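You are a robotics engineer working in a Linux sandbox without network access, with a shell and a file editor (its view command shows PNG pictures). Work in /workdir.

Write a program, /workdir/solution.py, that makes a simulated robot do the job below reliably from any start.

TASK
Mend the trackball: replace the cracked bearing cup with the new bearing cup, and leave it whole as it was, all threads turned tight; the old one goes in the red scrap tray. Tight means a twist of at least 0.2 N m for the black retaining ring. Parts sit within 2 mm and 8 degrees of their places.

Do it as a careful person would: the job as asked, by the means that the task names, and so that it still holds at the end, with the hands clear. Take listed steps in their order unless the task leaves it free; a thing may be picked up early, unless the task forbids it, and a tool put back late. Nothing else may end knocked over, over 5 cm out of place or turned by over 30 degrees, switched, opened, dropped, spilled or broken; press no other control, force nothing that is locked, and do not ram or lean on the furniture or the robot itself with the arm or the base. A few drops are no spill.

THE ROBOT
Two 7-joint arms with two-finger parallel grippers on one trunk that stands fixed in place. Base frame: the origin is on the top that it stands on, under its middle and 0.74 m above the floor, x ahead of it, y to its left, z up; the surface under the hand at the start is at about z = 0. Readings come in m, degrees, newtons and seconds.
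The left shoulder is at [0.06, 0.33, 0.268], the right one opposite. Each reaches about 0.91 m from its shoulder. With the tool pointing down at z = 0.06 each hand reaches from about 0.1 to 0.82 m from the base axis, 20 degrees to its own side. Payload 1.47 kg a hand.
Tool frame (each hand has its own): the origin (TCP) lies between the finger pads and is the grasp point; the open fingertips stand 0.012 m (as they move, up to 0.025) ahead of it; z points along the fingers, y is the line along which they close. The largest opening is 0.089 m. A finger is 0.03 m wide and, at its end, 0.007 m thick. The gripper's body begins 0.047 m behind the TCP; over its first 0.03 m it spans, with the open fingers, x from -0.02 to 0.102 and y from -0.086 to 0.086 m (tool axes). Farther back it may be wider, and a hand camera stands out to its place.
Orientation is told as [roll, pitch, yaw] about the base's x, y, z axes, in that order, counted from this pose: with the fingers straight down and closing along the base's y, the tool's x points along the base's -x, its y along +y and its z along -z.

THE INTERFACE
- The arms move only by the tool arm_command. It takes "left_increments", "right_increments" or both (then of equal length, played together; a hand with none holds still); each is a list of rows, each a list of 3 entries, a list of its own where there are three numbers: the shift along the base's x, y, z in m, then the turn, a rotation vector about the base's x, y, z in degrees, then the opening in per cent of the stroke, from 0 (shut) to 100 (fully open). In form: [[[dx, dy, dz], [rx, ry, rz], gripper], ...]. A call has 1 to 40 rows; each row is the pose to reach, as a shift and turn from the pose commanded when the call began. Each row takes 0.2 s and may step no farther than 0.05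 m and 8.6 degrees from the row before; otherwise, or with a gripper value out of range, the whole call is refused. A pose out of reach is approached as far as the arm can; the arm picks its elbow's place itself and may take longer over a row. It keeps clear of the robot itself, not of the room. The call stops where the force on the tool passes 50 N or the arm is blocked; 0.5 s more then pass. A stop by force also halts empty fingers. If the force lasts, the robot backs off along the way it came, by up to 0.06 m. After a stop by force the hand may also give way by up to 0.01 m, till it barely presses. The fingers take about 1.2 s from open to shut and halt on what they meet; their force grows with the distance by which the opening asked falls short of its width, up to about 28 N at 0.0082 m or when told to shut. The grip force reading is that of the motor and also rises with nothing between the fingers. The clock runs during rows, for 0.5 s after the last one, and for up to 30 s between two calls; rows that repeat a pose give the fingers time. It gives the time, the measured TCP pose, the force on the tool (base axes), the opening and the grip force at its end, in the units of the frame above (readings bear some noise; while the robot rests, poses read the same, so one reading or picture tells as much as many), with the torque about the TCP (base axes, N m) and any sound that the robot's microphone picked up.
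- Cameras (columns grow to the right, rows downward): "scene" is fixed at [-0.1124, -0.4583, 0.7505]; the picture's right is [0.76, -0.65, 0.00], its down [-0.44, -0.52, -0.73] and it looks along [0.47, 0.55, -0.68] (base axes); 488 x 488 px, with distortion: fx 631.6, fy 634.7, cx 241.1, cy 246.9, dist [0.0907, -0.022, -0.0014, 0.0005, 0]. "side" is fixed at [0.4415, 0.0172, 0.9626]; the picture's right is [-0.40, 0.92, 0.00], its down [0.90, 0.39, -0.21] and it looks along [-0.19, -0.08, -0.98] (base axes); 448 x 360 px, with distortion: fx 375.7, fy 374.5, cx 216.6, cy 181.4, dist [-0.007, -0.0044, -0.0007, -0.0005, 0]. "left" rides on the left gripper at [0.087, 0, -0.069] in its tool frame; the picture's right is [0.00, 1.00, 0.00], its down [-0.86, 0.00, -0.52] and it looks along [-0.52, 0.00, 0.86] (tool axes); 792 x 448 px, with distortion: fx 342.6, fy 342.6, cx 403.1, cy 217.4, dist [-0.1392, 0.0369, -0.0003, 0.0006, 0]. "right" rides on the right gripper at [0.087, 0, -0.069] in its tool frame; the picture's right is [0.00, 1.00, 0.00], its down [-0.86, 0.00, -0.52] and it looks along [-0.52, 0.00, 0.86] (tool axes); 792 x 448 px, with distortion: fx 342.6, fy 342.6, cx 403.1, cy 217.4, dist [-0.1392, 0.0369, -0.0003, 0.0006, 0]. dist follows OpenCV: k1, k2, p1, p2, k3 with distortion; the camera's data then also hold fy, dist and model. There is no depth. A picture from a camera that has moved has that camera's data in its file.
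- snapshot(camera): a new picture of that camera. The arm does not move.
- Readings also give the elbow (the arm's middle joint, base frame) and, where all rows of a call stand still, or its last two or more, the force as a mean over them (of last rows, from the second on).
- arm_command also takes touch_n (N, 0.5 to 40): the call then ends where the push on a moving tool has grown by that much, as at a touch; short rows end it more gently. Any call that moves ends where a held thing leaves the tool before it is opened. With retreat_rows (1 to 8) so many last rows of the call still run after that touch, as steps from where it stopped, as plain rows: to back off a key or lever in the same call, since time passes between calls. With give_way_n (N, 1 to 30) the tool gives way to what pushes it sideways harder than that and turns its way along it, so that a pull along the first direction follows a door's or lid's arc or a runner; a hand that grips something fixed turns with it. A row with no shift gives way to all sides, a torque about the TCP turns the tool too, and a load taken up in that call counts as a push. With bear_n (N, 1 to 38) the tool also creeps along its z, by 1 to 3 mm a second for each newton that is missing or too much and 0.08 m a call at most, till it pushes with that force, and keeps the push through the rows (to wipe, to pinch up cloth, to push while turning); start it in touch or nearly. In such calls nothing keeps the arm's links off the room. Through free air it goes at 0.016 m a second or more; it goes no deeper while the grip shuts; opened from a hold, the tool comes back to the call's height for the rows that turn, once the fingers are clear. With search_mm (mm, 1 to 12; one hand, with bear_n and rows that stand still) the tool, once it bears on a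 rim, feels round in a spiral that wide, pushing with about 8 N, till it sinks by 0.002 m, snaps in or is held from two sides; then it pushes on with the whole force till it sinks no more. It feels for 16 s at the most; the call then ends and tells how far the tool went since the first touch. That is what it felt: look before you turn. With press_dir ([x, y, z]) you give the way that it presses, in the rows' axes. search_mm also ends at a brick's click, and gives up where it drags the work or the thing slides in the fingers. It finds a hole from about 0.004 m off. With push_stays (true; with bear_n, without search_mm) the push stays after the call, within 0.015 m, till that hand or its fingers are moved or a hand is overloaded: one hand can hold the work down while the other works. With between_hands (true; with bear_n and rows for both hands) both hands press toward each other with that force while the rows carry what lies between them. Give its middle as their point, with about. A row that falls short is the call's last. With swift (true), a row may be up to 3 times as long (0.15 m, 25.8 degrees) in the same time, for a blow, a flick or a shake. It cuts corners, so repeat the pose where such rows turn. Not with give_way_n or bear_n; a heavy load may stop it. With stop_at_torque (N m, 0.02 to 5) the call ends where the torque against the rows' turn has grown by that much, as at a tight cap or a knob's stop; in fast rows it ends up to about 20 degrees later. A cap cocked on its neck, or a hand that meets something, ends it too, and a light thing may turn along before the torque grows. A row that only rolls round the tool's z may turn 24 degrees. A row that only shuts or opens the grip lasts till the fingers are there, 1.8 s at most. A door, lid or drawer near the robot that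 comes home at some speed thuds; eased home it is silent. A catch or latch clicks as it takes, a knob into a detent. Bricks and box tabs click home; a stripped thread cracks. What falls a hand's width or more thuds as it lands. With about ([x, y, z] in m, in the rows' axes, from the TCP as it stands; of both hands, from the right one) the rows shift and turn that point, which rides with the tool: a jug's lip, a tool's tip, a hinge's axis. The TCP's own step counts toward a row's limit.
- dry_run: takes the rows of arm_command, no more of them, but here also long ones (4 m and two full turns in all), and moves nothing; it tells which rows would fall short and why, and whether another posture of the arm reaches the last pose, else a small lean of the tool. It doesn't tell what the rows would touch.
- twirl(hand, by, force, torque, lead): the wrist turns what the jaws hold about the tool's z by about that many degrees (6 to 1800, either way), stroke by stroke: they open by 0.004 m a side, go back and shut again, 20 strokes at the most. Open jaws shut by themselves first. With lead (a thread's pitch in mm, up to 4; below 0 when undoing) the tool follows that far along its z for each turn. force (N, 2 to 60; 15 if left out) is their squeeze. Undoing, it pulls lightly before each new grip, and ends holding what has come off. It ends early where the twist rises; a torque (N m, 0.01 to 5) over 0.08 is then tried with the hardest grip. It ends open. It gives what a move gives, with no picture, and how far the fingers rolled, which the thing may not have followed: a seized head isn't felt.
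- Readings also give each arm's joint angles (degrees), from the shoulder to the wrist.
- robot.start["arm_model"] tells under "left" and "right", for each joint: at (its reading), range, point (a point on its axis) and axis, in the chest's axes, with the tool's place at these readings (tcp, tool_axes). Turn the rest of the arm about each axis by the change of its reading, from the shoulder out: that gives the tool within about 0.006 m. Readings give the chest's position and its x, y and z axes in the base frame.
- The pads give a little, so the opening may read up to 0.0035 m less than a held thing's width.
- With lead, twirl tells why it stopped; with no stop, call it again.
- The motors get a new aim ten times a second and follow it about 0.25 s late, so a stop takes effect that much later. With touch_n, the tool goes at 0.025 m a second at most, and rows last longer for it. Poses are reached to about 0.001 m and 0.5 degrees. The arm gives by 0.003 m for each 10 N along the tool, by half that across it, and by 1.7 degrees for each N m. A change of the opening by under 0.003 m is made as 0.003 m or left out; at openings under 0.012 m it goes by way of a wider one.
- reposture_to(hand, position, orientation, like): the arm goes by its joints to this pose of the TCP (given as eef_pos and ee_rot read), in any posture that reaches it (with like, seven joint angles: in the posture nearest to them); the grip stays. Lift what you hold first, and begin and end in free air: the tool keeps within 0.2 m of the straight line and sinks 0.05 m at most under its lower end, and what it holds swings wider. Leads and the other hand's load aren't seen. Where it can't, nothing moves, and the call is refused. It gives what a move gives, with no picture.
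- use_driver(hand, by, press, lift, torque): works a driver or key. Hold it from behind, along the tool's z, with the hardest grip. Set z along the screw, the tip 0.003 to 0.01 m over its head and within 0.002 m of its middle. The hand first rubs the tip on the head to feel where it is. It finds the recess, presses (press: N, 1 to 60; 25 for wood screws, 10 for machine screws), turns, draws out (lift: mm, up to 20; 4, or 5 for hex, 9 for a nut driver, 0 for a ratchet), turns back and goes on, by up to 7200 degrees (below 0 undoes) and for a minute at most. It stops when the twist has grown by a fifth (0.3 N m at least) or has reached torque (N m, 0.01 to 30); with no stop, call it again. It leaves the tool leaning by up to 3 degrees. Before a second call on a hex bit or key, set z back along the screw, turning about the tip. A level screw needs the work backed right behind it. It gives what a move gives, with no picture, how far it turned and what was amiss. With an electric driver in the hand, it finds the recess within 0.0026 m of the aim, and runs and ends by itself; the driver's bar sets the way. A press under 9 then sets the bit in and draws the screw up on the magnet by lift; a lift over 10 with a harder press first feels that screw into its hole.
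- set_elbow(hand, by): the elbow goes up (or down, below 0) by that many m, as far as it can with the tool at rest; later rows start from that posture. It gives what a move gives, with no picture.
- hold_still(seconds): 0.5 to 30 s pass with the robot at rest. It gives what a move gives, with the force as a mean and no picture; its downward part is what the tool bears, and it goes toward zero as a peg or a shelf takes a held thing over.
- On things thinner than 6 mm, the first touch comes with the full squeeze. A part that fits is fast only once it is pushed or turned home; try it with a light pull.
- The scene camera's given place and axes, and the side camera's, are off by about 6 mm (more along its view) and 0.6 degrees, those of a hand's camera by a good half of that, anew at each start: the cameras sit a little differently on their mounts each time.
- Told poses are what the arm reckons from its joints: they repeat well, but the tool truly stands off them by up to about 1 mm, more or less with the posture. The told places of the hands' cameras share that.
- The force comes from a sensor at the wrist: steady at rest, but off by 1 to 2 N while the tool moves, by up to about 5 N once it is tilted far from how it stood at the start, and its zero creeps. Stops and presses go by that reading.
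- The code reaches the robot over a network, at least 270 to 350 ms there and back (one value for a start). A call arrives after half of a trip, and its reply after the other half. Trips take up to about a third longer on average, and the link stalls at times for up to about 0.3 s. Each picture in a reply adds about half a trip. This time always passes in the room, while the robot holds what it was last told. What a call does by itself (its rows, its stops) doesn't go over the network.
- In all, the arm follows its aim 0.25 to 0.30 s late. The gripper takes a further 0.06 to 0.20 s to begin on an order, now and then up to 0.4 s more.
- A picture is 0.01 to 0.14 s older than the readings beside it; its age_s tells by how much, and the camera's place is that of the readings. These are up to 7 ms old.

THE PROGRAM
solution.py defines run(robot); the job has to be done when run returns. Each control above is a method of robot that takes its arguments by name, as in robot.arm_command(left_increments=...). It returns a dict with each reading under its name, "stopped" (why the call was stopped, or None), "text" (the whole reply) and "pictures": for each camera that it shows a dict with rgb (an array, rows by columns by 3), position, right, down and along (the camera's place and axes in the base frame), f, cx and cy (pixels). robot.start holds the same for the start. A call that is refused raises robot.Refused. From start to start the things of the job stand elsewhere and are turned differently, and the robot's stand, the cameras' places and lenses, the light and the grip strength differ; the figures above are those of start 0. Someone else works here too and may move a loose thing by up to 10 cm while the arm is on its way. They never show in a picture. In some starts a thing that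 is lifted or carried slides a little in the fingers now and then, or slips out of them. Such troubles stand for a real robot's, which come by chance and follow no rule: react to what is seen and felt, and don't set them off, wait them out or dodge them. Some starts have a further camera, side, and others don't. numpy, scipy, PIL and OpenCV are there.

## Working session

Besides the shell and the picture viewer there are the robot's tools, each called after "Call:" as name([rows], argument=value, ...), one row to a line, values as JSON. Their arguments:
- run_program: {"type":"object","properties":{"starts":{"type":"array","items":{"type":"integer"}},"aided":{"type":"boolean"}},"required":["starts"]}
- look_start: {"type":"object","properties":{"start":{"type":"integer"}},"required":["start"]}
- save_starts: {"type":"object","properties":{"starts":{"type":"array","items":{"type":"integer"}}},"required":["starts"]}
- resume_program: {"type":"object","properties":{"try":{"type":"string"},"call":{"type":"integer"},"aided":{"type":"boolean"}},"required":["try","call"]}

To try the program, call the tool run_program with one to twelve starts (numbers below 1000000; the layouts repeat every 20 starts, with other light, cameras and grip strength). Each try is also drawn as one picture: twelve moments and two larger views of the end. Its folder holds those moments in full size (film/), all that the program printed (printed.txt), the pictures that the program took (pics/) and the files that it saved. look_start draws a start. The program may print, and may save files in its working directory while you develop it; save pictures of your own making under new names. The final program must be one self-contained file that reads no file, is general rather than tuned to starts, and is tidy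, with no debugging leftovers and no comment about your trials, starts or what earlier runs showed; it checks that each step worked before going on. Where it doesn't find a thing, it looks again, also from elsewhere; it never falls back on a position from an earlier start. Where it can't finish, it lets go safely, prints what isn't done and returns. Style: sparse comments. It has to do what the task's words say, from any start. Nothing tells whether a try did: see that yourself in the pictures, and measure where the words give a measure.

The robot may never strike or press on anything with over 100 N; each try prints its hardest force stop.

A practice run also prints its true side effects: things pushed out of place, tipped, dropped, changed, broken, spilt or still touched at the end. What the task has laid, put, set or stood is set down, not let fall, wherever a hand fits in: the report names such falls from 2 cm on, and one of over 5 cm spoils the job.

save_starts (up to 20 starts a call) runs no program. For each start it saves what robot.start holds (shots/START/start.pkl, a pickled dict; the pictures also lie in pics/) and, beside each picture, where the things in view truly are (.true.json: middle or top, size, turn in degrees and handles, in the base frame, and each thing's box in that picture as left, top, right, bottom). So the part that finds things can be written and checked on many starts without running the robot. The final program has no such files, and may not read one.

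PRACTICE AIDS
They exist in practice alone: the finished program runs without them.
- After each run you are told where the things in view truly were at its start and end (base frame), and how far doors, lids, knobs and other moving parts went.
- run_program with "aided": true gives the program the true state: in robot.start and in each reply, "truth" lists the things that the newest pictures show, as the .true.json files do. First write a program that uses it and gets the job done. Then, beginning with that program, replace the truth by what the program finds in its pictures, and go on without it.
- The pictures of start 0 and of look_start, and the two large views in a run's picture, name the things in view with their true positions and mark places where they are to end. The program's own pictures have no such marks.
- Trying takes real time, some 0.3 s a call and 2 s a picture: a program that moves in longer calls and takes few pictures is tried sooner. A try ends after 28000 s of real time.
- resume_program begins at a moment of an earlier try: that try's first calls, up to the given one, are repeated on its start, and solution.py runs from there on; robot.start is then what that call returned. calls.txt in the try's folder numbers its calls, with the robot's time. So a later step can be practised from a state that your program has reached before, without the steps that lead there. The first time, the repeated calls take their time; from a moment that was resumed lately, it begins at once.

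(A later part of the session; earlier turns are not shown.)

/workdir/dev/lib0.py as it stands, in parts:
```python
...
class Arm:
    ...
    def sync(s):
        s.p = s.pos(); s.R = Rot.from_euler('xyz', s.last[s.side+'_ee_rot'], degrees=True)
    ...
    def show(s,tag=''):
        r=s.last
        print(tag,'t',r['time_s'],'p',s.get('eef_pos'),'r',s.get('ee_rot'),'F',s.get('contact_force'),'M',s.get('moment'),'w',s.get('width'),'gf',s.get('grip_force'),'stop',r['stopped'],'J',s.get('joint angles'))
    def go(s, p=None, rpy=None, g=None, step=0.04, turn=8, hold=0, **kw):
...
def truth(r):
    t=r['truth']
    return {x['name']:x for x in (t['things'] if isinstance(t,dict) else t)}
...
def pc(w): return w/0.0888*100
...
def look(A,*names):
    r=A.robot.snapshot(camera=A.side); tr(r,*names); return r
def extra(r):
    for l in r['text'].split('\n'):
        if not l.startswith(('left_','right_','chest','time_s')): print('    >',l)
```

```bash
cd /workdir; grep -v "    >" runs/006_start0/printed.txt | cut -c1-135
```

```text
===== near,shut
[0.399, -0.155, 0.021]
go t 168.2 p [0.3983, -0.1547, 0.07] r [0.0, -0.1, 0.1] F [0.0, -0.1, 0.3] M [0.03, 0.02, -0.01] w 0.0472 gf 0.2 stop None J [20.7, -0.
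go t 169.6 p [0.399, -0.1549, 0.0487] r [0.0, -0.2, 0.1] F [0.0, -0.1, -0.2] M [0.03, 0.01, -0.01] w 0.0472 gf 0.0 stop None J [20.6, 3
go t 172.0 p [0.3989, -0.1549, 0.0488] r [0.0, -0.2, 0.1] F [-0.1, -0.1, -0.2] M [0.01, 0.0, -0.01] w 0.0 gf 22.3 stop None J [20.6, 3.
   TRUE new bearing cup [0.377, -0.21, 0.021] 104.0 0 [0.01, 0.031]
go t 173.9 p [0.3988, -0.1545, 0.0705] r [0.0, -0.2, 0.2] F [-0.2, 0.2, -0.1] M [-0.02, -0.02, 0.0] w 0.0 gf 22.7 stop None J [20.6, -0
   TRUE new bearing cup [0.377, -0.21, 0.021] 104.0 0 [0.01, 0.031]
go t 177.1 p [0.3988, -0.1546, 0.0349] r [0.0, -0.1, 0.1] F [-0.3, -0.1, -0.1] M [0.02, -0.04, -0.01] w 0.0 gf 22.5 stop stopped in row
go t 179.3 p [0.3992, -0.1548, 0.0347] r [0.0, -0.1, 0.1] F [0.3, -0.1, 0.1] M [0.02, 0.06, -0.01] w 0.05 gf 0.0 stop None J [20.4, 6.2
go t 180.3 p [0.3984, -0.1554, 0.0694] r [0.0, -0.1, 0.1] F [0.0, -0.2, -0.4] M [0.03, 0.01, -0.01] w 0.05 gf 0.1 stop None J [20.1, 0.
===== near,-3
[0.376, -0.211, 0.021]
go t 182.4 p [0.3754, -0.2108, 0.0697] r [0.0, -0.1, 0.1] F [0.3, 0.0, -0.2] M [0.01, 0.05, 0.0] w 0.0468 gf 0.1 stop None J [17.1, -7.
go t 183.8 p [0.3756, -0.2105, 0.048] r [0.0, -0.1, 0.1] F [-0.1, 0.0, 0.1] M [0.0, -0.02, 0.0] w 0.0468 gf 0.0 stop None J [17.0, -3.4
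go t 186.2 p [0.3758, -0.2106, 0.0482] r [0.1, 0.1, -0.2] F [-0.2, -0.3, 0.0] M [0.05, -0.01, -0.01] w 0.0408 gf 16.5 stop None J [17.0
   TRUE new bearing cup [0.376, -0.211, 0.021] 104.0 0 [0.01, 0.031]
go t 188.1 p [0.3755, -0.211, 0.0697] r [0.1, 0.1, -0.2] F [-0.2, 0.3, -0.2] M [-0.03, -0.01, 0.0] w 0.0408 gf 16.6 stop None J [17.2, 
   TRUE new bearing cup [0.377, -0.211, 0.042] 104.0 0 [0.032, 0.053]
go t 190.6 p [0.3751, -0.2112, 0.0481] r [0.1, 0.1, -0.2] F [-0.4, -0.3, 1.0] M [0.02, 0.04, 0.0] w 0.0408 gf 16.2 stop stopped in row 
go t 192.2 p [0.3751, -0.2112, 0.0481] r [0.1, 0.1, -0.2] F [0.2, -0.2, -0.1] M [0.03, 0.03, 0.0] w 0.05 gf 0.1 stop None J [17.1, -3.4
go t 193.3 p [0.3765, -0.2108, 0.0701] r [0.1, 0.0, -0.2] F [-0.4, 0.1, -0.3] M [-0.03, -0.05, -0.01] w 0.05 gf 0.0 stop None J [17.2, 
===== near,deep
[0.376, -0.211, 0.021]
go t 195.2 p [0.3767, -0.2106, 0.07] r [0.1, 0.1, -0.2] F [0.0, 0.0, -0.2] M [0.0, -0.01, 0.0] w 0.0472 gf 0.0 stop None J [17.2, -7.4,
go t 196.6 p [0.3767, -0.2111, 0.0429] r [0.1, 0.1, -0.2] F [0.3, 0.0, -0.2] M [0.0, 0.05, 0.01] w 0.0472 gf 0.0 stop None J [17.1, -2.
go t 198.7 p [0.3768, -0.2111, 0.0431] r [0.1, 0.1, 0.3] F [0.1, 0.0, 0.1] M [-0.01, 0.01, 0.01] w 0.0408 gf 27.4 stop None J [17.1, -2
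   TRUE new bearing cup [0.376, -0.211, 0.021] 104.0 0 [0.01, 0.031]
go t 200.5 p [0.377, -0.2109, 0.0696] r [0.1, 0.0, 0.3] F [0.3, 0.4, -0.5] M [-0.06, 0.05, 0.0] w 0.0408 gf 27.1 stop None J [17.2, -7.
   TRUE new bearing cup [0.376, -0.211, 0.047] 104.0 0 [0.036, 0.057]
go t 203.2 p [0.3767, -0.2109, 0.043] r [0.1, 0.1, 0.3] F [-0.4, 0.2, 1.2] M [-0.08, 0.05, -0.01] w 0.0408 gf 27.3 stop stopped in row 
go t 205.1 p [0.3769, -0.2108, 0.043] r [0.1, 0.1, 0.3] F [0.4, 0.1, 0.1] M [-0.01, 0.07, 0.0] w 0.05 gf 0.1 stop None J [17.1, -2.1, 3
go t 206.1 p [0.3761, -0.2107, 0.0704] r [0.1, 0.0, 0.3] F [0.1, 0.2, 0.2] M [-0.01, 0.0, 0.0] w 0.05 gf 0.0 stop None J [17.3, -7.6, 3
===== far,deep
[0.376, -0.211, 0.021]
go t 208.0 p [0.376, -0.211, 0.0701] r [-0.2, -0.3, -0.2] F [0.1, 0.1, 0.1] M [-0.01, 0.02, -0.01] w 0.06 gf 0.0 stop None J [17.1, -7.
go t 209.4 p [0.3757, -0.2115, 0.0432] r [-0.2, -0.3, -0.3] F [0.0, 0.0, -0.1] M [0.01, 0.0, 0.0] w 0.06 gf 0.0 stop None J [17.0, -2.5
go t 211.7 p [0.3757, -0.2115, 0.0433] r [-0.2, -0.3, -0.3] F [0.0, 0.0, 0.3] M [0.0, 0.01, 0.0] w 0.0404 gf 27.2 stop None J [17.0, -2
   TRUE new bearing cup [0.376, -0.212, 0.021] 104.0 0 [0.01, 0.031]
go t 213.6 p [0.376, -0.211, 0.07] r [-0.2, -0.3, -0.2] F [-0.2, -0.1, 0.1] M [0.02, -0.03, -0.01] w 0.0404 gf 27.5 stop None J [17.2, 
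   TRUE new bearing cup [0.377, -0.211, 0.047] 104.0 0 [0.036, 0.057]
go t 216.3 p [0.376, -0.2109, 0.0435] r [-0.2, -0.3, -0.3] F [0.1, 0.0, 1.2] M [0.0, 0.05, 0.0] w 0.0404 gf 27.1 stop stopped in row 2 
go t 218.2 p [0.376, -0.2109, 0.0435] r [-0.2, -0.3, -0.3] F [0.3, 0.0, 0.3] M [0.01, 0.05, 0.0] w 0.05 gf 0.0 stop None J [17.0, -2.4,
go t 219.2 p [0.3763, -0.211, 0.0703] r [-0.2, -0.4, -0.3] F [0.2, 0.4, -0.2] M [-0.06, 0.02, 0.0] w 0.05 gf 0.0 stop None J [17.2, -7.
===== far,shut
[0.376, -0.211, 0.021]
go t 221.1 p [0.3763, -0.211, 0.07] r [0.1, 0.1, 0.2] F [0.1, 0.3, -0.1] M [-0.05, 0.02, -0.01] w 0.06 gf 0.1 stop None J [17.3, -7.4, 
go t 222.5 p [0.376, -0.2117, 0.0484] r [0.1, 0.1, 0.2] F [0.6, 0.0, 0.0] M [0.0, 0.09, 0.0] w 0.06 gf 0.1 stop None J [17.2, -3.4, 3.4
go t 224.8 p [0.3761, -0.2116, 0.0488] r [0.1, 0.1, 0.2] F [0.5, -0.1, 0.9] M [-0.01, 0.07, 0.0] w 0.0408 gf 27.7 stop None J [17.2, -3
   TRUE new bearing cup [0.376, -0.212, 0.021] 104.0 0 [0.01, 0.031]
go t 226.7 p [0.3763, -0.2109, 0.0701] r [0.1, 0.1, 0.2] F [0.4, -0.5, -0.3] M [0.08, 0.06, -0.01] w 0.0408 gf 27.4 stop None J [17.3, 
   TRUE new bearing cup [0.377, -0.211, 0.042] 104.0 0 [0.031, 0.053]
go t 229.2 p [0.3755, -0.2111, 0.0487] r [0.1, 0.1, 0.2] F [-1.1, -0.3, 2.2] M [-0.01, 0.04, -0.03] w 0.0408 gf 28.0 stop stopped in ro
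go t 231.1 p [0.3759, -0.211, 0.0486] r [0.1, 0.1, 0.2] F [0.0, -0.1, 0.3] M [0.03, 0.0, -0.01] w 0.05 gf 0.1 stop None J [17.3, -3.4, 
go t 232.1 p [0.3768, -0.2112, 0.0697] r [0.1, 0.0, 0.2] F [0.4, -0.4, -0.4] M [0.06, 0.06, 0.0] w 0.05 gf 0.0 stop None J [17.3, -7.4,
===== near,shut
[0.376, -0.211, 0.021]
go t 234.0 p [0.3766, -0.2112, 0.0696] r [0.1, 0.1, 0.2] F [0.3, -0.1, -0.3] M [0.01, 0.04, -0.01] w 0.0468 gf 0.0 stop None J [17.3, -
go t 235.4 p [0.3761, -0.2113, 0.048] r [0.1, 0.1, 0.1] F [0.3, -0.2, -0.2] M [0.03, 0.05, -0.01] w 0.0468 gf 0.1 stop None J [17.3, -3
go t 237.4 p [0.3762, -0.2113, 0.0484] r [0.1, 0.1, 0.1] F [0.2, -0.2, 0.4] M [0.04, 0.03, -0.01] w 0.0408 gf 28.3 stop None J [17.3, -
   TRUE new bearing cup [0.376, -0.211, 0.021] 104.0 0 [0.01, 0.031]
go t 239.3 p [0.3765, -0.2106, 0.0699] r [0.1, 0.1, 0.1] F [0.1, 0.4, -0.6] M [-0.05, 0.01, -0.01] w 0.0408 gf 27.6 stop None J [17.4, 
   TRUE new bearing cup [0.377, -0.211, 0.042] 104.0 0 [0.032, 0.053]
go t 241.8 p [0.3755, -0.2113, 0.0481] r [0.1, 0.1, 0.1] F [0.0, -0.3, 1.2] M [-0.03, 0.08, 0.0] w 0.0408 gf 27.9 stop stopped in row 2
go t 243.8 p [0.3772, -0.2112, 0.0482] r [0.1, 0.1, 0.2] F [0.2, -0.1, -0.5] M [0.01, 0.04, -0.01] w 0.05 gf 0.0 stop None J [17.3, -3.
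go t 244.8 p [0.3769, -0.2105, 0.0702] r [0.1, 0.0, 0.2] F [0.6, -0.1, -0.1] M [0.02, 0.09, -0.01] w 0.05 gf 0.0 stop None J [17.5, -7.
```

```bash
cd /workdir; tail -1 runs/006_start0/calls.txt; cat dev/lib0.py > solution.py; cat >> solution.py <<'EOF'
def run(robot):
    R=Arm(robot,'right'); H=np.array([0.295,0,0])
    r=look(R); C=truth(r)['new bearing cup']['centre']; print(C)
    R.go([C[0],C[1],0.07],[0,0,0],g=pc(0.047),hold=2); R.go([C[0],C[1],0.0485],hold=2); R.go(g=0,hold=3); look(R,'new')
    R.go([C[0],C[1],0.10],step=0.015); R.go([H[0],H[1],0.10])
    for dx,dy in ((0.001,0),(0.002,0),(-0.001,0),(-0.002,0),(0,0.001),(0,0.002),(0,-0.001),(0,-0.002),(0,0)):
        print('=====',dx,dy)
        R.go([H[0]+dx,H[1]+dy,0.082],hold=2,step=0.01)
        R.go([H[0]+dx,H[1]+dy,0.055],touch_n=5); look(R,'new','housing')
        if dx or dy: R.go([H[0]+dx,H[1]+dy,0.082],step=0.01)
    R.go(g=pc(0.05),hold=2); R.go([H[0],H[1],0.10],step=0.02); look(R,'new','housing')
    R.go([H[0]+0.05,H[1],0.09]); look(R,'new')
    R.go([H[0],H[1],0.10]); R.go([0.335,0.125,0.1],g=pc(0.044)); R.go([0.335,0.125,0.0505],hold=2); R.go(g=0,hold=3); look(R,'ball')
    R.go([0.335,0.125,0.1],step=0.015); R.go([H[0],H[1],0.10]); R.go([H[0],H[1],0.08],hold=1); R.go([H[0],H[1],0.06],touch_n=3); look(R,'ball')
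    R.go(g=pc(0.044),hold=2); R.go([H[0],H[1],0.12],step=0.02); look(R,'ball','new')
    R.go([0.269,0.2,0.12],g=pc(0.068)); R.go([0.269,0.2,0.036],hold=2); R.go(g=0,hold=3); look(R,'ring')
    R.go([0.269,0.2,0.11],step=0.02); R.go([H[0],H[1],0.11]); R.go([H[0],H[1],0.075],step=0.015,hold=2)
    R.go([H[0],H[1],0.05],touch_n=4); look(R,'retain','housing')
EOF
```

```text
129 244.8 s arm_command
```

Call:
resume_program(try="006_start0", call=129, aided=true)

```text
start 0: the program ran to its end; ended at 336 s after 69 calls; force stops 0; side effects: tb ring is still touched; picture: runs/007_start0/film.png
truly, at the start (base frame, m): new bearing cup middle [0.399, -0.155, 0.021], turned 105.0 degrees; red ball middle [0.295, 0.0, 0.049], turned -90.0 degrees; black retaining ring middle [0.295, 0.0, 0.043], turned -90.0 degrees; cracked bearing cup middle [0.295, 0.0, 0.035], turned -90.0 degrees; scrap tray top [0.282, -0.185, 0.014], turned -132.0 degrees; red scrap tray middle [0.282, -0.185, 0.019], turned -132.0 degrees; leaflet middle [0.597, 0.002, 0.133], turned -94.0 degrees; trackball housing middle [0.295, 0.0, 0.024], turned -90.0 degrees; blue kit board middle [0.305, 0.0, 0.009], turned -90.0 degrees
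truly, at the end (base frame, m): new bearing cup middle [0.295, -0.001, 0.035], turned 99.0 degrees; red ball middle [0.295, -0.001, 0.049], turned -90.0 degrees; black retaining ring middle [0.295, -0.001, 0.047], turned 149.0 degrees; cracked bearing cup middle [0.283, -0.186, 0.025], turned -89.0 degrees; scrap tray top [0.282, -0.185, 0.014], turned -132.0 degrees; trackball housing middle [0.295, -0.001, 0.024], turned -90.0 degrees; blue kit board middle [0.305, 0.0, 0.009], turned -90.0 degrees; red scrap tray middle [0.282, -0.185, 0.019], turned -132.0 degrees; leaflet middle [0.597, 0.002, 0.133], turned -94.0 degrees; second keyboard half middle [0.248, 0.637, 0.021], turned -90.0 degrees
ed pose now lies on the row's line, as far along as the tool got J [27.3, 4.5, 27.0, 141.7, -3.5, 34.5, -122.5]
   TRUE red ball [0.295, 0.0, 0.049] -90.0 6 [0.03, 0.068]
   TRUE trackball housing [0.295, 0.0, 0.024] -90.0 0 [0.01, 0.037]
go t 319.4 p [0.2945, -0.0008, 0.0705] r [0.0, 0.1, -0.4] F [0.4, 0.0, 0.3] M [0.0, 0.07, -0.01] w 0.0444 gf 0.2 stop None J [27.3, 4.3, 27.0, 141.9, -3.4, 34.4, -122.6]
go t 320.8 p [0.2946, -0.0007, 0.1197] r [0.0, 0.1, -0.4] F [0.3, 0.0, -0.2] M [0.01, 0.04, 0.0] w 0.0444 gf 0.1 stop None J [27.1, -3.3, 27.4, 139.7, 2.3, 43.3, -126.8]
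   TRUE new bearing cup [0.295, -0.001, 0.035] 99.0 0 [0.024, 0.045]
   TRUE red ball [0.295, -0.001, 0.049] -89.0 6 [0.03, 0.068]
   TRUE trackball housing [0.295, 0.0, 0.024] -90.0 0 [0.01, 0.037]
go t 323.3 p [0.2693, 0.1991, 0.1189] r [-0.2, 0.2, -0.5] F [0.3, 0.1, 0.4] M [0.0, 0.05, -0.01] w 0.0684 gf 0.0 stop None J [43.0, 28.8, 29.6, 100.9, -16.8, 55.0, -100.2]
go t 325.1 p [0.2681, 0.1992, 0.0361] r [0.0, 0.1, -0.4] F [0.1, 0.1, -0.1] M [-0.02, 0.02, 0.0] w 0.0684 gf 0.1 stop None J [45.0, 36.8, 26.5, 103.5, -22.0, 45.0, -96.8]
go t 327.4 p [0.2683, 0.1993, 0.0366] r [0.0, 0.1, -0.4] F [-1.0, -0.1, 2.6] M [-0.04, 0.05, 0.0] w 0.0584 gf 27.4 stop None J [45.0, 36.7, 26.5, 103.5, -22.0, 45.0, -96.9]
   TRUE new bearing cup [0.295, -0.001, 0.035] 99.0 0 [0.024, 0.045]
   TRUE black retaining ring [0.269, 0.199, 0.023] 150.0 0 [0.01, 0.036]
   TRUE cracked bearing cup [0.283, -0.186, 0.025] -89.0 0 [0.014, 0.035]
go t 329.4 p [0.2685, 0.1988, 0.1101] r [0.0, 0.1, -0.3] F [-0.2, 0.0, -0.4] M [-0.01, -0.03, -0.01] w 0.0584 gf 27.0 stop None J [42.4, 29.5, 30.2, 101.8, -17.8, 53.6, -99.6]
go t 331.5 p [0.2951, -0.0009, 0.1097] r [0.1, 0.1, -0.3] F [0.3, 0.3, -0.3] M [-0.05, 0.05, -0.02] w 0.0584 gf 26.9 stop None J [22.4, -2.0, 32.0, 140.3, 1.7, 41.3, -126.5]
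go t 333.3 p [0.2944, -0.0008, 0.0752] r [0.0, 0.1, -0.3] F [0.1, 0.0, -0.2] M [0.01, 0.02, -0.01] w 0.0584 gf 27.2 stop None J [22.6, 3.6, 31.8, 141.8, -3.2, 35.2, -122.8]
go t 335.1 p [0.2947, 0.0, 0.06] r [0.0, 0.0, -0.4] F [-0.3, 0.2, 0.5] M [-0.04, 0.0, 0.0] w 0.0584 gf 27.0 stop stopped in row 1 (right hand): the force on the tool changed by as much as was asked; the commanded pose now lies on the row's line, as far along as the tool got J [22.8, 6.4, 31.3, 142.1, -6.1, 32.6, -120.6]
   TRUE black retaining ring [0.295, -0.001, 0.047] 149.0 0 [0.034, 0.06]
   TRUE trackball housing [0.295, -0.001, 0.024] -90.0 0 [0.01, 0.037]
```

```bash
cd /workdir; grep -v "    >" runs/007_start0/printed.txt | cut -c1-135; tail -1 runs/007_start0/calls.txt
```

```text
[0.377, -0.211, 0.021]
go t 246.7 p [0.3768, -0.2108, 0.0699] r [0.1, 0.1, -0.3] F [0.5, 0.2, -0.3] M [-0.02, 0.07, -0.01] w 0.0468 gf 0.2 stop None J [17.4, 
go t 248.1 p [0.377, -0.2116, 0.0484] r [0.1, 0.1, -0.3] F [0.3, -0.1, -0.1] M [0.02, 0.05, -0.01] w 0.0468 gf 0.1 stop None J [17.3, -
go t 250.1 p [0.377, -0.2115, 0.0484] r [0.1, 0.1, -0.3] F [0.1, -0.2, 0.3] M [0.03, 0.04, 0.0] w 0.0404 gf 28.1 stop None J [17.3, -3.
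   TRUE new bearing cup [0.377, -0.212, 0.021] 105.0 0 [0.01, 0.031]
go t 252.2 p [0.3768, -0.211, 0.0999] r [0.1, 0.1, -0.3] F [0.6, 0.4, -0.5] M [-0.05, 0.09, -0.01] w 0.0404 gf 28.1 stop None J [17.6, 
go t 255.0 p [0.2952, -0.001, 0.1002] r [-0.1, 0.1, -0.4] F [-0.1, -0.2, -0.2] M [0.04, -0.02, -0.01] w 0.0404 gf 28.0 stop None J [32.
===== 0.001 0
go t 257.4 p [0.2957, -0.0003, 0.082] r [-0.1, 0.1, -0.4] F [0.2, -0.3, -0.3] M [0.03, 0.03, 0.0] w 0.0404 gf 27.6 stop None J [32.0, 2
go t 259.0 p [0.2954, 0.0001, 0.0729] r [-0.1, 0.2, -0.4] F [-0.5, 0.6, 0.2] M [-0.05, 0.03, -0.01] w 0.0404 gf 28.4 stop stopped in ro
   TRUE new bearing cup [0.296, 0.0, 0.045] 105.0 0 [0.034, 0.056]
   TRUE trackball housing [0.295, 0.0, 0.024] -89.0 0 [0.01, 0.037]
go t 260.5 p [0.2969, -0.0005, 0.0824] r [-0.1, 0.1, -0.4] F [0.0, -0.1, -0.6] M [0.01, -0.01, -0.01] w 0.0404 gf 27.7 stop None J [31.
===== 0.002 0
go t 261.9 p [0.298, -0.0003, 0.0822] r [-0.1, 0.1, -0.4] F [-0.1, -0.4, -0.2] M [0.06, -0.01, 0.0] w 0.0404 gf 27.4 stop None J [31.8,
go t 263.4 p [0.2976, -0.0006, 0.0747] r [-0.1, 0.1, -0.4] F [0.4, -0.1, -0.1] M [0.03, 0.05, -0.01] w 0.0404 gf 28.1 stop stopped in r
   TRUE new bearing cup [0.298, -0.001, 0.047] 105.0 2 [0.035, 0.059]
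   TRUE trackball housing [0.295, 0.0, 0.024] -89.0 0 [0.01, 0.037]
go t 264.9 p [0.2967, -0.0001, 0.0823] r [-0.1, 0.1, -0.3] F [0.4, 0.1, -0.3] M [-0.02, 0.07, -0.01] w 0.0404 gf 27.5 stop None J [31.8
===== -0.001 0
go t 266.3 p [0.2942, 0.0003, 0.0818] r [-0.1, 0.1, -0.4] F [0.2, -0.3, -0.2] M [0.05, 0.03, -0.01] w 0.0404 gf 27.9 stop None J [31.9,
go t 268.3 p [0.2943, 0.0002, 0.0622] r [-0.1, 0.1, -0.4] F [0.6, 0.2, -0.4] M [0.02, 0.02, 0.0] w 0.0404 gf 28.0 stop stopped in row 1
   TRUE new bearing cup [0.295, 0.0, 0.035] 105.0 1 [0.024, 0.046]
   TRUE trackball housing [0.295, 0.0, 0.024] -89.0 0 [0.01, 0.037]
go t 270.0 p [0.2934, -0.0005, 0.0826] r [-0.1, 0.1, -0.4] F [0.1, 0.5, -0.3] M [-0.07, 0.01, -0.01] w 0.0404 gf 27.8 stop None J [31.7
===== -0.002 0
go t 271.4 p [0.2923, -0.0001, 0.0824] r [-0.1, 0.1, -0.4] F [0.3, -0.1, 0.0] M [0.01, 0.03, -0.02] w 0.0404 gf 27.9 stop None J [31.8,
go t 273.4 p [0.2941, 0.0004, 0.062] r [-0.1, 0.1, -0.4] F [0.4, -0.3, 1.2] M [0.02, -0.02, 0.0] w 0.0404 gf 27.9 stop stopped in row 1
   TRUE new bearing cup [0.295, 0.0, 0.035] 105.0 0 [0.024, 0.045]
   TRUE trackball housing [0.295, 0.0, 0.024] -89.0 0 [0.01, 0.037]
go t 275.3 p [0.2909, -0.0003, 0.0823] r [-0.1, 0.1, -0.4] F [0.1, 0.2, -0.3] M [-0.04, 0.02, 0.0] w 0.0404 gf 27.7 stop None J [31.6, 
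===== 0 0.001
go t 276.8 p [0.2937, 0.0007, 0.0823] r [-0.1, 0.1, -0.4] F [0.1, -0.1, 0.0] M [0.01, 0.01, -0.02] w 0.0404 gf 27.9 stop None J [31.5, 
go t 278.8 p [0.2936, 0.0001, 0.062] r [-0.1, 0.1, -0.4] F [0.0, -0.1, 0.9] M [-0.06, 0.01, -0.01] w 0.0404 gf 28.1 stop stopped in row
   TRUE new bearing cup [0.294, 0.0, 0.035] 105.0 0 [0.024, 0.045]
   TRUE trackball housing [0.295, 0.0, 0.024] -90.0 0 [0.01, 0.037]
go t 280.7 p [0.2947, 0.0018, 0.0816] r [-0.1, 0.1, -0.4] F [0.2, 0.4, -0.7] M [-0.07, 0.03, -0.01] w 0.0404 gf 27.9 stop None J [31.3,
===== 0 0.002
go t 282.1 p [0.2956, 0.0027, 0.0819] r [-0.1, 0.1, -0.4] F [0.1, 0.1, -0.4] M [-0.01, 0.0, -0.01] w 0.0404 gf 28.3 stop None J [31.3, 
go t 283.6 p [0.2951, 0.002, 0.074] r [-0.1, 0.1, -0.4] F [0.1, -0.6, -0.1] M [0.01, 0.03, 0.0] w 0.0404 gf 27.9 stop stopped in row 1 
   TRUE new bearing cup [0.296, 0.002, 0.047] 105.0 0 [0.036, 0.057]
   TRUE trackball housing [0.295, 0.0, 0.024] -90.0 0 [0.01, 0.037]
go t 285.1 p [0.2951, 0.0022, 0.0818] r [-0.1, 0.1, -0.4] F [0.5, 0.0, 0.0] M [0.01, 0.07, 0.0] w 0.0404 gf 28.0 stop None J [31.2, 2.8
===== 0 -0.001
go t 286.6 p [0.2952, -0.0009, 0.0823] r [-0.1, 0.1, -0.4] F [0.3, 0.1, 0.2] M [-0.01, 0.03, -0.02] w 0.0404 gf 28.6 stop None J [31.0,
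go t 288.1 p [0.2951, -0.0006, 0.0727] r [0.0, 0.1, -0.4] F [-0.1, 1.0, 0.4] M [-0.02, 0.06, 0.0] w 0.0404 gf 28.0 stop stopped in row 
   TRUE new bearing cup [0.296, -0.001, 0.045] 105.0 0 [0.035, 0.056]
   TRUE trackball housing [0.295, 0.0, 0.024] -90.0 0 [0.01, 0.037]
go t 289.7 p [0.2944, -0.0008, 0.0822] r [-0.1, 0.1, -0.4] F [0.2, -0.2, -0.2] M [0.03, 0.03, -0.02] w 0.0404 gf 27.8 stop None J [31.0
===== 0 -0.002
go t 291.1 p [0.2945, -0.002, 0.0822] r [-0.1, 0.1, -0.4] F [0.2, -0.1, -0.6] M [0.02, 0.03, -0.01] w 0.0404 gf 28.1 stop None J [30.9,
go t 293.1 p [0.2946, -0.0004, 0.0618] r [0.1, 0.1, -0.3] F [-0.5, 3.0, 1.3] M [0.07, 0.08, -0.01] w 0.0404 gf 28.0 stop stopped in row
   TRUE new bearing cup [0.295, -0.001, 0.035] 105.0 0 [0.024, 0.045]
   TRUE trackball housing [0.295, 0.0, 0.024] -90.0 0 [0.01, 0.037]
go t 295.0 p [0.2956, -0.0037, 0.0817] r [-0.1, 0.1, -0.4] F [0.2, -0.4, -0.3] M [0.06, 0.03, -0.01] w 0.0404 gf 27.7 stop None J [30.5
===== 0 0
go t 296.5 p [0.2953, -0.0019, 0.0813] r [-0.1, 0.1, -0.4] F [0.2, -0.2, -0.3] M [0.03, 0.03, -0.01] w 0.0404 gf 27.9 stop None J [30.6
go t 298.1 p [0.2953, -0.0009, 0.0728] r [0.0, 0.1, -0.4] F [-0.1, 1.3, 0.4] M [-0.01, 0.04, -0.01] w 0.0404 gf 28.1 stop stopped in ro
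   TRUE new bearing cup [0.296, -0.001, 0.046] 105.0 0 [0.035, 0.056]
   TRUE trackball housing [0.295, 0.0, 0.024] -90.0 0 [0.01, 0.037]
go t 300.4 p [0.2953, -0.0012, 0.0727] r [-0.1, 0.1, -0.4] F [0.1, 0.3, 0.0] M [-0.05, 0.02, -0.01] w 0.05 gf 0.0 stop None J [30.6, 3.
go t 301.6 p [0.2953, -0.0008, 0.1003] r [0.0, 0.1, -0.4] F [0.2, -0.1, -0.1] M [0.01, 0.03, -0.01] w 0.05 gf 0.0 stop None J [30.5, -0
   TRUE new bearing cup [0.295, 0.0, 0.035] 99.0 0 [0.024, 0.045]
   TRUE trackball housing [0.295, 0.0, 0.024] -90.0 0 [0.01, 0.037]
go t 303.3 p [0.3449, -0.0009, 0.0902] r [-0.1, 0.2, -0.3] F [0.1, 0.3, 0.4] M [-0.03, 0.01, -0.01] w 0.05 gf 0.1 stop None J [27.8, 6.
   TRUE new bearing cup [0.295, 0.0, 0.035] 99.0 0 [0.024, 0.045]
go t 305.0 p [0.295, -0.0009, 0.1] r [0.0, 0.0, -0.4] F [0.1, 0.2, -0.1] M [-0.02, 0.03, -0.02] w 0.05 gf 0.0 stop None J [30.2, -0.5, 
go t 306.8 p [0.3356, 0.1248, 0.0997] r [-0.1, 0.2, -0.4] F [0.5, -0.1, 0.0] M [0.03, 0.08, -0.01] w 0.044 gf 0.0 stop None J [36.5, 22
go t 308.4 p [0.3345, 0.1245, 0.0503] r [0.0, 0.1, -0.4] F [0.2, -0.1, 0.1] M [0.01, 0.03, 0.0] w 0.044 gf 0.1 stop None J [37.6, 27.9,
go t 310.5 p [0.3346, 0.1247, 0.0505] r [0.0, 0.1, -0.4] F [0.3, 0.9, 0.6] M [0.02, 0.02, 0.0] w 0.034 gf 27.7 stop None J [37.6, 27.9,
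   TRUE red ball [0.335, 0.124, 0.029] -90.0 6 [0.01, 0.048]
   TRUE trackball housing [0.295, 0.0, 0.024] -90.0 0 [0.01, 0.037]
go t 312.6 p [0.3346, 0.1239, 0.0998] r [0.0, 0.1, -0.4] F [0.1, -0.2, -0.5] M [0.02, 0.03, -0.01] w 0.034 gf 27.6 stop None J [35.8, 2
go t 314.2 p [0.2951, -0.0006, 0.1002] r [0.0, 0.1, -0.4] F [0.6, 0.5, -0.2] M [-0.08, 0.09, -0.01] w 0.034 gf 27.9 stop None J [27.2, 
go t 315.5 p [0.2949, -0.001, 0.0801] r [-0.1, 0.1, -0.4] F [0.5, 0.2, -0.7] M [-0.02, 0.07, -0.01] w 0.034 gf 28.4 stop None J [27.2, 
go t 317.1 p [0.2954, 0.0001, 0.0704] r [-0.1, 0.1, -0.4] F [0.6, -0.3, 1.0] M [0.04, 0.09, -0.02] w 0.034 gf 28.3 stop stopped in row 
   TRUE red ball [0.295, 0.0, 0.049] -90.0 6 [0.03, 0.068]
   TRUE trackball housing [0.295, 0.0, 0.024] -90.0 0 [0.01, 0.037]
go t 319.4 p [0.2945, -0.0008, 0.0705] r [0.0, 0.1, -0.4] F [0.4, 0.0, 0.3] M [0.0, 0.07, -0.01] w 0.0444 gf 0.2 stop None J [27.3, 4.3
go t 320.8 p [0.2946, -0.0007, 0.1197] r [0.0, 0.1, -0.4] F [0.3, 0.0, -0.2] M [0.01, 0.04, 0.0] w 0.0444 gf 0.1 stop None J [27.1, -3.
   TRUE new bearing cup [0.295, -0.001, 0.035] 99.0 0 [0.024, 0.045]
   TRUE red ball [0.295, -0.001, 0.049] -89.0 6 [0.03, 0.068]
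   TRUE trackball housing [0.295, 0.0, 0.024] -90.0 0 [0.01, 0.037]
go t 323.3 p [0.2693, 0.1991, 0.1189] r [-0.2, 0.2, -0.5] F [0.3, 0.1, 0.4] M [0.0, 0.05, -0.01] w 0.0684 gf 0.0 stop None J [43.0, 28.
go t 325.1 p [0.2681, 0.1992, 0.0361] r [0.0, 0.1, -0.4] F [0.1, 0.1, -0.1] M [-0.02, 0.02, 0.0] w 0.0684 gf 0.1 stop None J [45.0, 36.
go t 327.4 p [0.2683, 0.1993, 0.0366] r [0.0, 0.1, -0.4] F [-1.0, -0.1, 2.6] M [-0.04, 0.05, 0.0] w 0.0584 gf 27.4 stop None J [45.0, 3
   TRUE new bearing cup [0.295, -0.001, 0.035] 99.0 0 [0.024, 0.045]
   TRUE black retaining ring [0.269, 0.199, 0.023] 150.0 0 [0.01, 0.036]
   TRUE cracked bearing cup [0.283, -0.186, 0.025] -89.0 0 [0.014, 0.035]
go t 329.4 p [0.2685, 0.1988, 0.1101] r [0.0, 0.1, -0.3] F [-0.2, 0.0, -0.4] M [-0.01, -0.03, -0.01] w 0.0584 gf 27.0 stop None J [42.4
go t 331.5 p [0.2951, -0.0009, 0.1097] r [0.1, 0.1, -0.3] F [0.3, 0.3, -0.3] M [-0.05, 0.05, -0.02] w 0.0584 gf 26.9 stop None J [22.4,
go t 333.3 p [0.2944, -0.0008, 0.0752] r [0.0, 0.1, -0.3] F [0.1, 0.0, -0.2] M [0.01, 0.02, -0.01] w 0.0584 gf 27.2 stop None J [22.6, 
go t 335.1 p [0.2947, 0.0, 0.06] r [0.0, 0.0, -0.4] F [-0.3, 0.2, 0.5] M [-0.04, 0.0, 0.0] w 0.0584 gf 27.0 stop stopped in row 1 (righ
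   TRUE black retaining ring [0.295, -0.001, 0.047] 149.0 0 [0.034, 0.06]
   TRUE trackball housing [0.295, -0.001, 0.024] -90.0 0 [0.01, 0.037]
198 335.5 s snapshot
```

```bash
cd /workdir; cat dev/lib0.py > solution.py; cat >> solution.py <<'EOF'
def run(robot):
    R=Arm(robot,'right'); H=np.array([0.295,0,0]); R.g=0
    extra(R.go(bear_n=5,hold=4)); R.sync(); look(R,'retain','housing')
    for i in range(3):
        R.last=robot.twirl(hand='right',by=900,force=30,torque=0.4,lead=2.0)
        extra(R.last); R.sync(); R.show('twirl')
        look(R,'retain','housing')
        if R.last['stopped']: break
    R.g=pc(0.07)
    R.go(g=0,hold=3)
    extra(R.go(rpy=[0,0,-15],turn=1,stop_at_torque=0.3)); look(R,'retain','housing')
    extra(R.go(hold=3));
    R.go(g=pc(0.075),hold=3); R.go([H[0],H[1],0.12]);look(R,'retain','housing','new','ball')
EOF
```

```text
(no output)
```

Call:
resume_program(try="007_start0", call=198, aided=true)

```text
start 0: the program crashed; ended at 381 s after 6 calls; force stops 0; side effects: tb ring is still touched; picture: runs/008_start0/film.png
truly, at the start (base frame, m): new bearing cup middle [0.399, -0.155, 0.021], turned 105.0 degrees; red ball middle [0.295, 0.0, 0.049], turned -90.0 degrees; black retaining ring middle [0.295, 0.0, 0.043], turned -90.0 degrees; cracked bearing cup middle [0.295, 0.0, 0.035], turned -90.0 degrees; scrap tray top [0.282, -0.185, 0.014], turned -132.0 degrees; red scrap tray middle [0.282, -0.185, 0.019], turned -132.0 degrees; leaflet middle [0.597, 0.002, 0.133], turned -94.0 degrees; trackball housing middle [0.295, 0.0, 0.024], turned -90.0 degrees; blue kit board middle [0.305, 0.0, 0.009], turned -90.0 degrees
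truly, at the end (base frame, m): new bearing cup middle [0.295, 0.0, 0.035], turned 99.0 degrees; red ball middle [0.295, 0.0, 0.049], turned -89.0 degrees; black retaining ring middle [0.295, 0.0, 0.043], turned -32.0 degrees; cracked bearing cup middle [0.283, -0.186, 0.025], turned -89.0 degrees; scrap tray top [0.282, -0.185, 0.014], turned -132.0 degrees; trackball housing middle [0.295, 0.0, 0.024], turned -91.0 degrees; blue kit board middle [0.305, 0.0, 0.009], turned -90.0 degrees; red scrap tray middle [0.282, -0.185, 0.019], turned -132.0 degrees; leaflet middle [0.597, 0.002, 0.133], turned -94.0 degrees; second keyboard half middle [0.248, 0.637, 0.021], turned -90.0 degrees
go t 337.5 p [0.2946, 0.0001, 0.0602] r [0.0, 0.0, -0.4] F [-0.1, 0.1, 4.0] M [-0.11, 0.07, 0.0] w 0.0584 gf 27.2 stop None J [22.8, 6.4, 31.3, 142.1, -6.1, 32.5, -120.5]
    > right joints allow a turn about the tool's z of: [300.0, -90.0]
   TRUE black retaining ring [0.295, -0.001, 0.047] 149.0 0 [0.034, 0.06]
   TRUE trackball housing [0.295, 0.0, 0.024] -90.0 0 [0.01, 0.037]
    > fingers rolled: 545.0
    > strokes: 5
    > stopped: the twist at the wrist rose to the torque asked for
twirl t 378.1 p [0.2954, 0.0005, 0.0567] r [-0.2, 0.2, -137.8] F [0.3, 0.0, -0.1] M [-0.01, 0.05, -0.01] w 0.0728 gf 0.0 stop the twist at the wrist rose to the torque asked for J [31.2, 6.5, 22.9, 142.3, -4.6, 31.6, 15.6]
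   TRUE black retaining ring [0.295, 0.0, 0.043] -32.0 0 [0.03, 0.056]
   TRUE trackball housing [0.295, 0.0, 0.024] -91.0 0 [0.01, 0.037]
go t 380.8 p [0.2954, 0.0005, 0.0568] r [-0.2, 0.2, -137.8] F [0.3, 0.1, 0.1] M [-0.05, 0.06, -0.01] w 0.0564 gf 27.0 stop None J [31.2, 6.5, 22.9, 142.3, -4.6, 31.6, 15.6]
Traceback (most recent call last):
  File "solution.py", line 58, in run
    extra(R.go(rpy=[0,0,-15],turn=1,stop_at_torque=0.3)); look(R,'retain','housing')
          ~~~~^^^^^^^^^^^^^^^^^^^^^^^^^^^^^^^^^^^^^^^^^
  File "solution.py", line 26, in go
    s.last = s.robot.arm_command(**{s.side+'_increments':rows}, **kw)
             ~~~~~~~~~~~~~~~~~~~^^^^^^^^^^^^^^^^^^^^^^^^^^^^^^^^^^^^^
Refused: the rows must be a list of 1 to 40 entries
```

```bash
cd /workdir; cat runs/008_start0/printed.txt | cut -c1-335; tail -1 runs/008_start0/calls.txt
```

```text
go t 337.5 p [0.2946, 0.0001, 0.0602] r [0.0, 0.0, -0.4] F [-0.1, 0.1, 4.0] M [-0.11, 0.07, 0.0] w 0.0584 gf 27.2 stop None J [22.8, 6.4, 31.3, 142.1, -6.1, 32.5, -120.5]
    > right joints allow a turn about the tool's z of: [300.0, -90.0]
   TRUE black retaining ring [0.295, -0.001, 0.047] 149.0 0 [0.034, 0.06]
   TRUE trackball housing [0.295, 0.0, 0.024] -90.0 0 [0.01, 0.037]
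    > fingers rolled: 545.0
    > strokes: 5
    > stopped: the twist at the wrist rose to the torque asked for
twirl t 378.1 p [0.2954, 0.0005, 0.0567] r [-0.2, 0.2, -137.8] F [0.3, 0.0, -0.1] M [-0.01, 0.05, -0.01] w 0.0728 gf 0.0 stop the twist at the wrist rose to the torque asked for J [31.2, 6.5, 22.9, 142.3, -4.6, 31.6, 15.6]
   TRUE black retaining ring [0.295, 0.0, 0.043] -32.0 0 [0.03, 0.056]
   TRUE trackball housing [0.295, 0.0, 0.024] -91.0 0 [0.01, 0.037]
go t 380.8 p [0.2954, 0.0005, 0.0568] r [-0.2, 0.2, -137.8] F [0.3, 0.1, 0.1] M [-0.05, 0.06, -0.01] w 0.0564 gf 27.0 stop None J [31.2, 6.5, 22.9, 142.3, -4.6, 31.6, 15.6]
Traceback (most recent call last):
  File "solution.py", line 58, in run
    extra(R.go(rpy=[0,0,-15],turn=1,stop_at_torque=0.3)); look(R,'retain','housing')
          ~~~~^^^^^^^^^^^^^^^^^^^^^^^^^^^^^^^^^^^^^^^^^
  File "solution.py", line 26, in go
    s.last = s.robot.arm_command(**{s.side+'_increments':rows}, **kw)
             ~~~~~~~~~~~~~~~~~~~^^^^^^^^^^^^^^^^^^^^^^^^^^^^^^^^^^^^^
Refused: the rows must be a list of 1 to 40 entries
203 380.8 s arm_command
```

```bash
cd /workdir; cat > dev/aided1.py <<'EOF'
import numpy as np, cv2, json
from scipy.spatial.transform import Rotation as Rot
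STROKE=0.0888
def tip(w): return 0.012+np.sqrt(0.055**2-(0.035465-(STROKE-w)/2)**2)-0.042039
LOG=[]
class Hand:
    def __init__(s, robot, side):
        s.robot, s.side = robot, side
        s.sign = 1 if side=='left' else -1
        s.last = robot.start
        s.sync(); s.w=STROKE
    def sync(s):
        s.p = s.pos(); s.R = Rot.from_euler('xyz', s.get('ee_rot'), degrees=True)
    def pos(s): return np.array(s.get('eef_pos'), float)
    def get(s,k): return s.last[s.side+'_'+k]
    def show(s,tag=''):
        r=s.last
        ex=[l for l in r['text'].split('\n') if not l.startswith(('left_','right_','chest','time_s','left joints','right joints'))]
        print(tag,'t',r['time_s'],'err',np.round((s.pos()-s.p)*1000,1).tolist(),'p',s.get('eef_pos'),'r',s.get('ee_rot'),'F',s.get('contact_force'),'w',s.get('width'),'gf',s.get('grip_force'),'J',[int(j) for j in s.get('joint angles')],[e[:110] for e in ex])
    def go(s, p=None, yaw=None, w=None, step=0.04, turn=8, hold=0, **kw):
        p = s.p if p is None else np.array(p,float)
        R = s.R if yaw is None else Rot.from_euler('z', yaw, degrees=True)
        if w is not None: s.w=w
        d = p - s.p; rv = (R*s.R.inv()).as_rotvec(degrees=True)
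        n = max(1,int(np.ceil(max(np.linalg.norm(d)/step, np.linalg.norm(rv)/turn))))
        rows=[[(d*k/n).tolist(), (rv*k/n).tolist(), float(min(100,s.w/STROKE*100))] for k in range(1,n+1)]
        rows += [rows[-1]]*hold
        s.last = s.robot.arm_command(**{s.side+'_increments':rows}, **kw)
        if s.last['stopped'] and np.linalg.norm(d)>1e-6:
            t=np.clip((s.pos()-s.p)@d/(d@d),0,1); s.p=s.p+t*d; s.R=Rot.from_rotvec(rv*t,degrees=True)*s.R
        else: s.p, s.R = p, R
        s.show('go')
        return s.last
    def settle(s,p):
        for i in range(2):
            e=np.array(p)-s.pos(); 
            if np.linalg.norm(e[:2])<0.0004: break
            s.go(s.p+e,hold=1)
    def spin(s,by):
        n=int(np.ceil(abs(by)/20))
        s.last=s.robot.arm_command(**{s.side+'_increments':[[[0,0,0],[0,0,by*k/n],s.w/STROKE*100] for k in range(1,n+1)]})
        s.R=Rot.from_euler('z',by,degrees=True)*s.R; s.show('spin')
    def look(s,tag):
        r = s.robot.snapshot(camera=s.side); s.last=r
        t=r['truth']; t=t['things'] if isinstance(t,dict) else t
        T={x['name']:x for x in t}
        TR.update(T)
        p=r['pictures'][s.side]
        name=f'k{len(LOG):02d}_{tag}'
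        cv2.imwrite(name+'.png',p['rgb'][:,:,::-1])
        LOG.append(dict(name=name,tag=tag,side=s.side,pos=s.get('eef_pos'),rot=s.get('ee_rot'),width=s.get('width'),cam={k:(np.asarray(v).tolist()) for k,v in p.items() if k!='rgb'},truth=T))
        json.dump(LOG,open('log.json','w'))
        print('LOOK',name,{n[:9]:(T[n]['centre'],T[n]['yaw'],T[n]['tilt']) for n in T if n in (RING,BALL,OLD,NEW)})
        return T
RING,BALL,OLD,NEW,TRAY,HOUSE='black retaining ring','red ball','cracked bearing cup','new bearing cup','red scrap tray','trackball housing'
TR={}
def at(n): return np.array(TR[n]['centre'])
def run(robot):
    t=robot.start['truth']; TR.update({x['name']:x for x in (t['things'] if isinstance(t,dict) else t)})
    H=at(HOUSE)[:2]
    L,R=Hand(robot,'left'),Hand(robot,'right')
    A,I=(L,R) if H[1]<0.03 else (R,L)
    for h in (L,R):
        h.go([min(h.p[0],0.40),h.p[1],0.36],0)
    I.go([0.33,I.sign*0.52,0.38],0)
    if A.get('joint angles')[6]>0: A.spin(A.sign*-360 if A.side=='left' else 360)
    A.go([0.28,0.05,0.30],0); A.look('survey0')
    A.go([H[0],H[1]-0.03,0.2]); A.look('survey')
    def up(xy,z): return [xy[0],xy[1],z]
    def view(xy,z,yaw=0,back=0.035):
        c,s_=np.cos(np.radians(yaw)),np.sin(np.radians(yaw))
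        A.go([xy[0]+back*c,xy[1]+back*s_,z],yaw,hold=1)
    for yaw,z,back in ((0,0.15,0.03),(60,0.15,0.0),(120,0.15,0.03),(120,0.10,0.035),(60,0.10,0.035),(0,0.10,0.035),(0,0.10,0)):
        view(H,z,A.sign*yaw,back); A.look('cal')
    A.go(up(H,0.056),w=0.070,step=0.02,hold=1); A.settle(up(H,0.056))
    A.go(w=0); A.look('ringgrip')
    for i in range(3):
        A.last=robot.twirl(hand=A.side,by=-720,force=30,torque=1.0,lead=-2.0); A.sync(); A.show('twirl')
        if A.last['stopped']: break
    A.w=0
    A.go(up(A.p,0.10),step=0.015); A.go(up(H,0.10),0); A.look('ringheld')
    P=H+([-0.045,0.135] if A is R else [-0.04,-0.0])
    if A is L: P=H+[0.09,0.0] if np.linalg.norm(at(NEW)[:2]-H-[0.09,0])>0.1 else H+[-0.045,0.125]
    A.go(up(P,0.10)); A.look('ringheld'); A.go(up(P,0.045)); A.go(up(P,0.025),touch_n=3); A.go(w=0.07); A.go(up(P,0.10)); A.look('ringdown')
    B=H+[0.04,0.125]
    view(B,0.085); A.look('rest')
    def pick(name,w,dz,zc,tag):
        for k in range(3):
            c=at(name); view(c,c[2]+0.06); A.look(tag+'view'); c=at(name)
            A.go(up(c,c[2]+0.05),w=w,hold=1); A.look(tag+'above'); 
            if np.linalg.norm(at(name)-c)>0.003: A.go(up(c,0.11)); continue
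            A.go(up(c,c[2]+dz),touch_n=5); A.settle(up(c,A.p[2])); A.look(tag+'around')
            if np.linalg.norm(at(name)-c)>0.003: A.go(up(c,0.11)); continue
            A.go(w=0); A.look(tag+'grip')
            if A.get('width')<0.02: A.go(up(c,0.11),w=w); continue
            A.go(up(c,zc),step=0.015); A.look(tag+'held'); return
    def place(name,xy,z,w,tag,zc,tn=3):
        A.go(up(xy,zc)); A.go(up(xy,z+0.018),step=0.02,hold=1); A.settle(up(xy,z+0.018)); A.look(tag+'over')
        A.go(up(xy,z-0.008),touch_n=tn)
        if tn>3:
            A.go(bear_n=6,hold=4); A.sync(); A.look(tag+'seated')
        if w:
            A.go(w=w); A.go(up(xy,0.11),step=0.025); A.look(tag+'done')
    A.go(up(A.p,0.11))
    pick(BALL,0.042,0.0215,0.095,'ball'); place(BALL,B,0.0505,0.044,'ballrest',0.095)
    view(at(TRAY),0.12); A.look('tray')
    pick(OLD,0.050,0.0275,0.10,'old'); place(OLD,at(TRAY),0.052,0.05,'oldtray',0.10)
    view(H,0.10); A.look('empty'); A.go(up(H,0.2)); A.look('survey')
    A.go(up(at(NEW),0.11))
    pick(NEW,0.052,0.0275,0.10,'new')
    if TR[NEW]['tilt']>8:
        Q=H+[0.09,-0.0]; place(NEW,Q,0.052,0.056,'newflat',0.10); pick(NEW,0.052,0.0275,0.10,'new')
    place(NEW,H,0.062,0.05,'newin',0.10,5)
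    view(H,0.10); A.look('newinview')
    pick(BALL,0.044,0.0215,0.095,'ball2'); place(BALL,H,0.0705,0.043,'ballin',0.095)
    pick(RING,0.070,0.013,0.10,'ring'); place(RING,H,0.060,0,'ringon',0.10,4)
    for i in range(3):
        A.last=robot.twirl(hand=A.side,by=900,force=30,torque=0.4,lead=2.0); A.sync(); A.show('twirl')
        if A.last['stopped']: break
    A.w=0.075
    A.go(up(A.p,0.11)); A.go(up(H,0.11),0); view(H,0.10); A.look('end'); A.go(up(H,0.2)); A.look('survey')
EOF
cp dev/aided1.py solution.py
```

```text
(no output)
```

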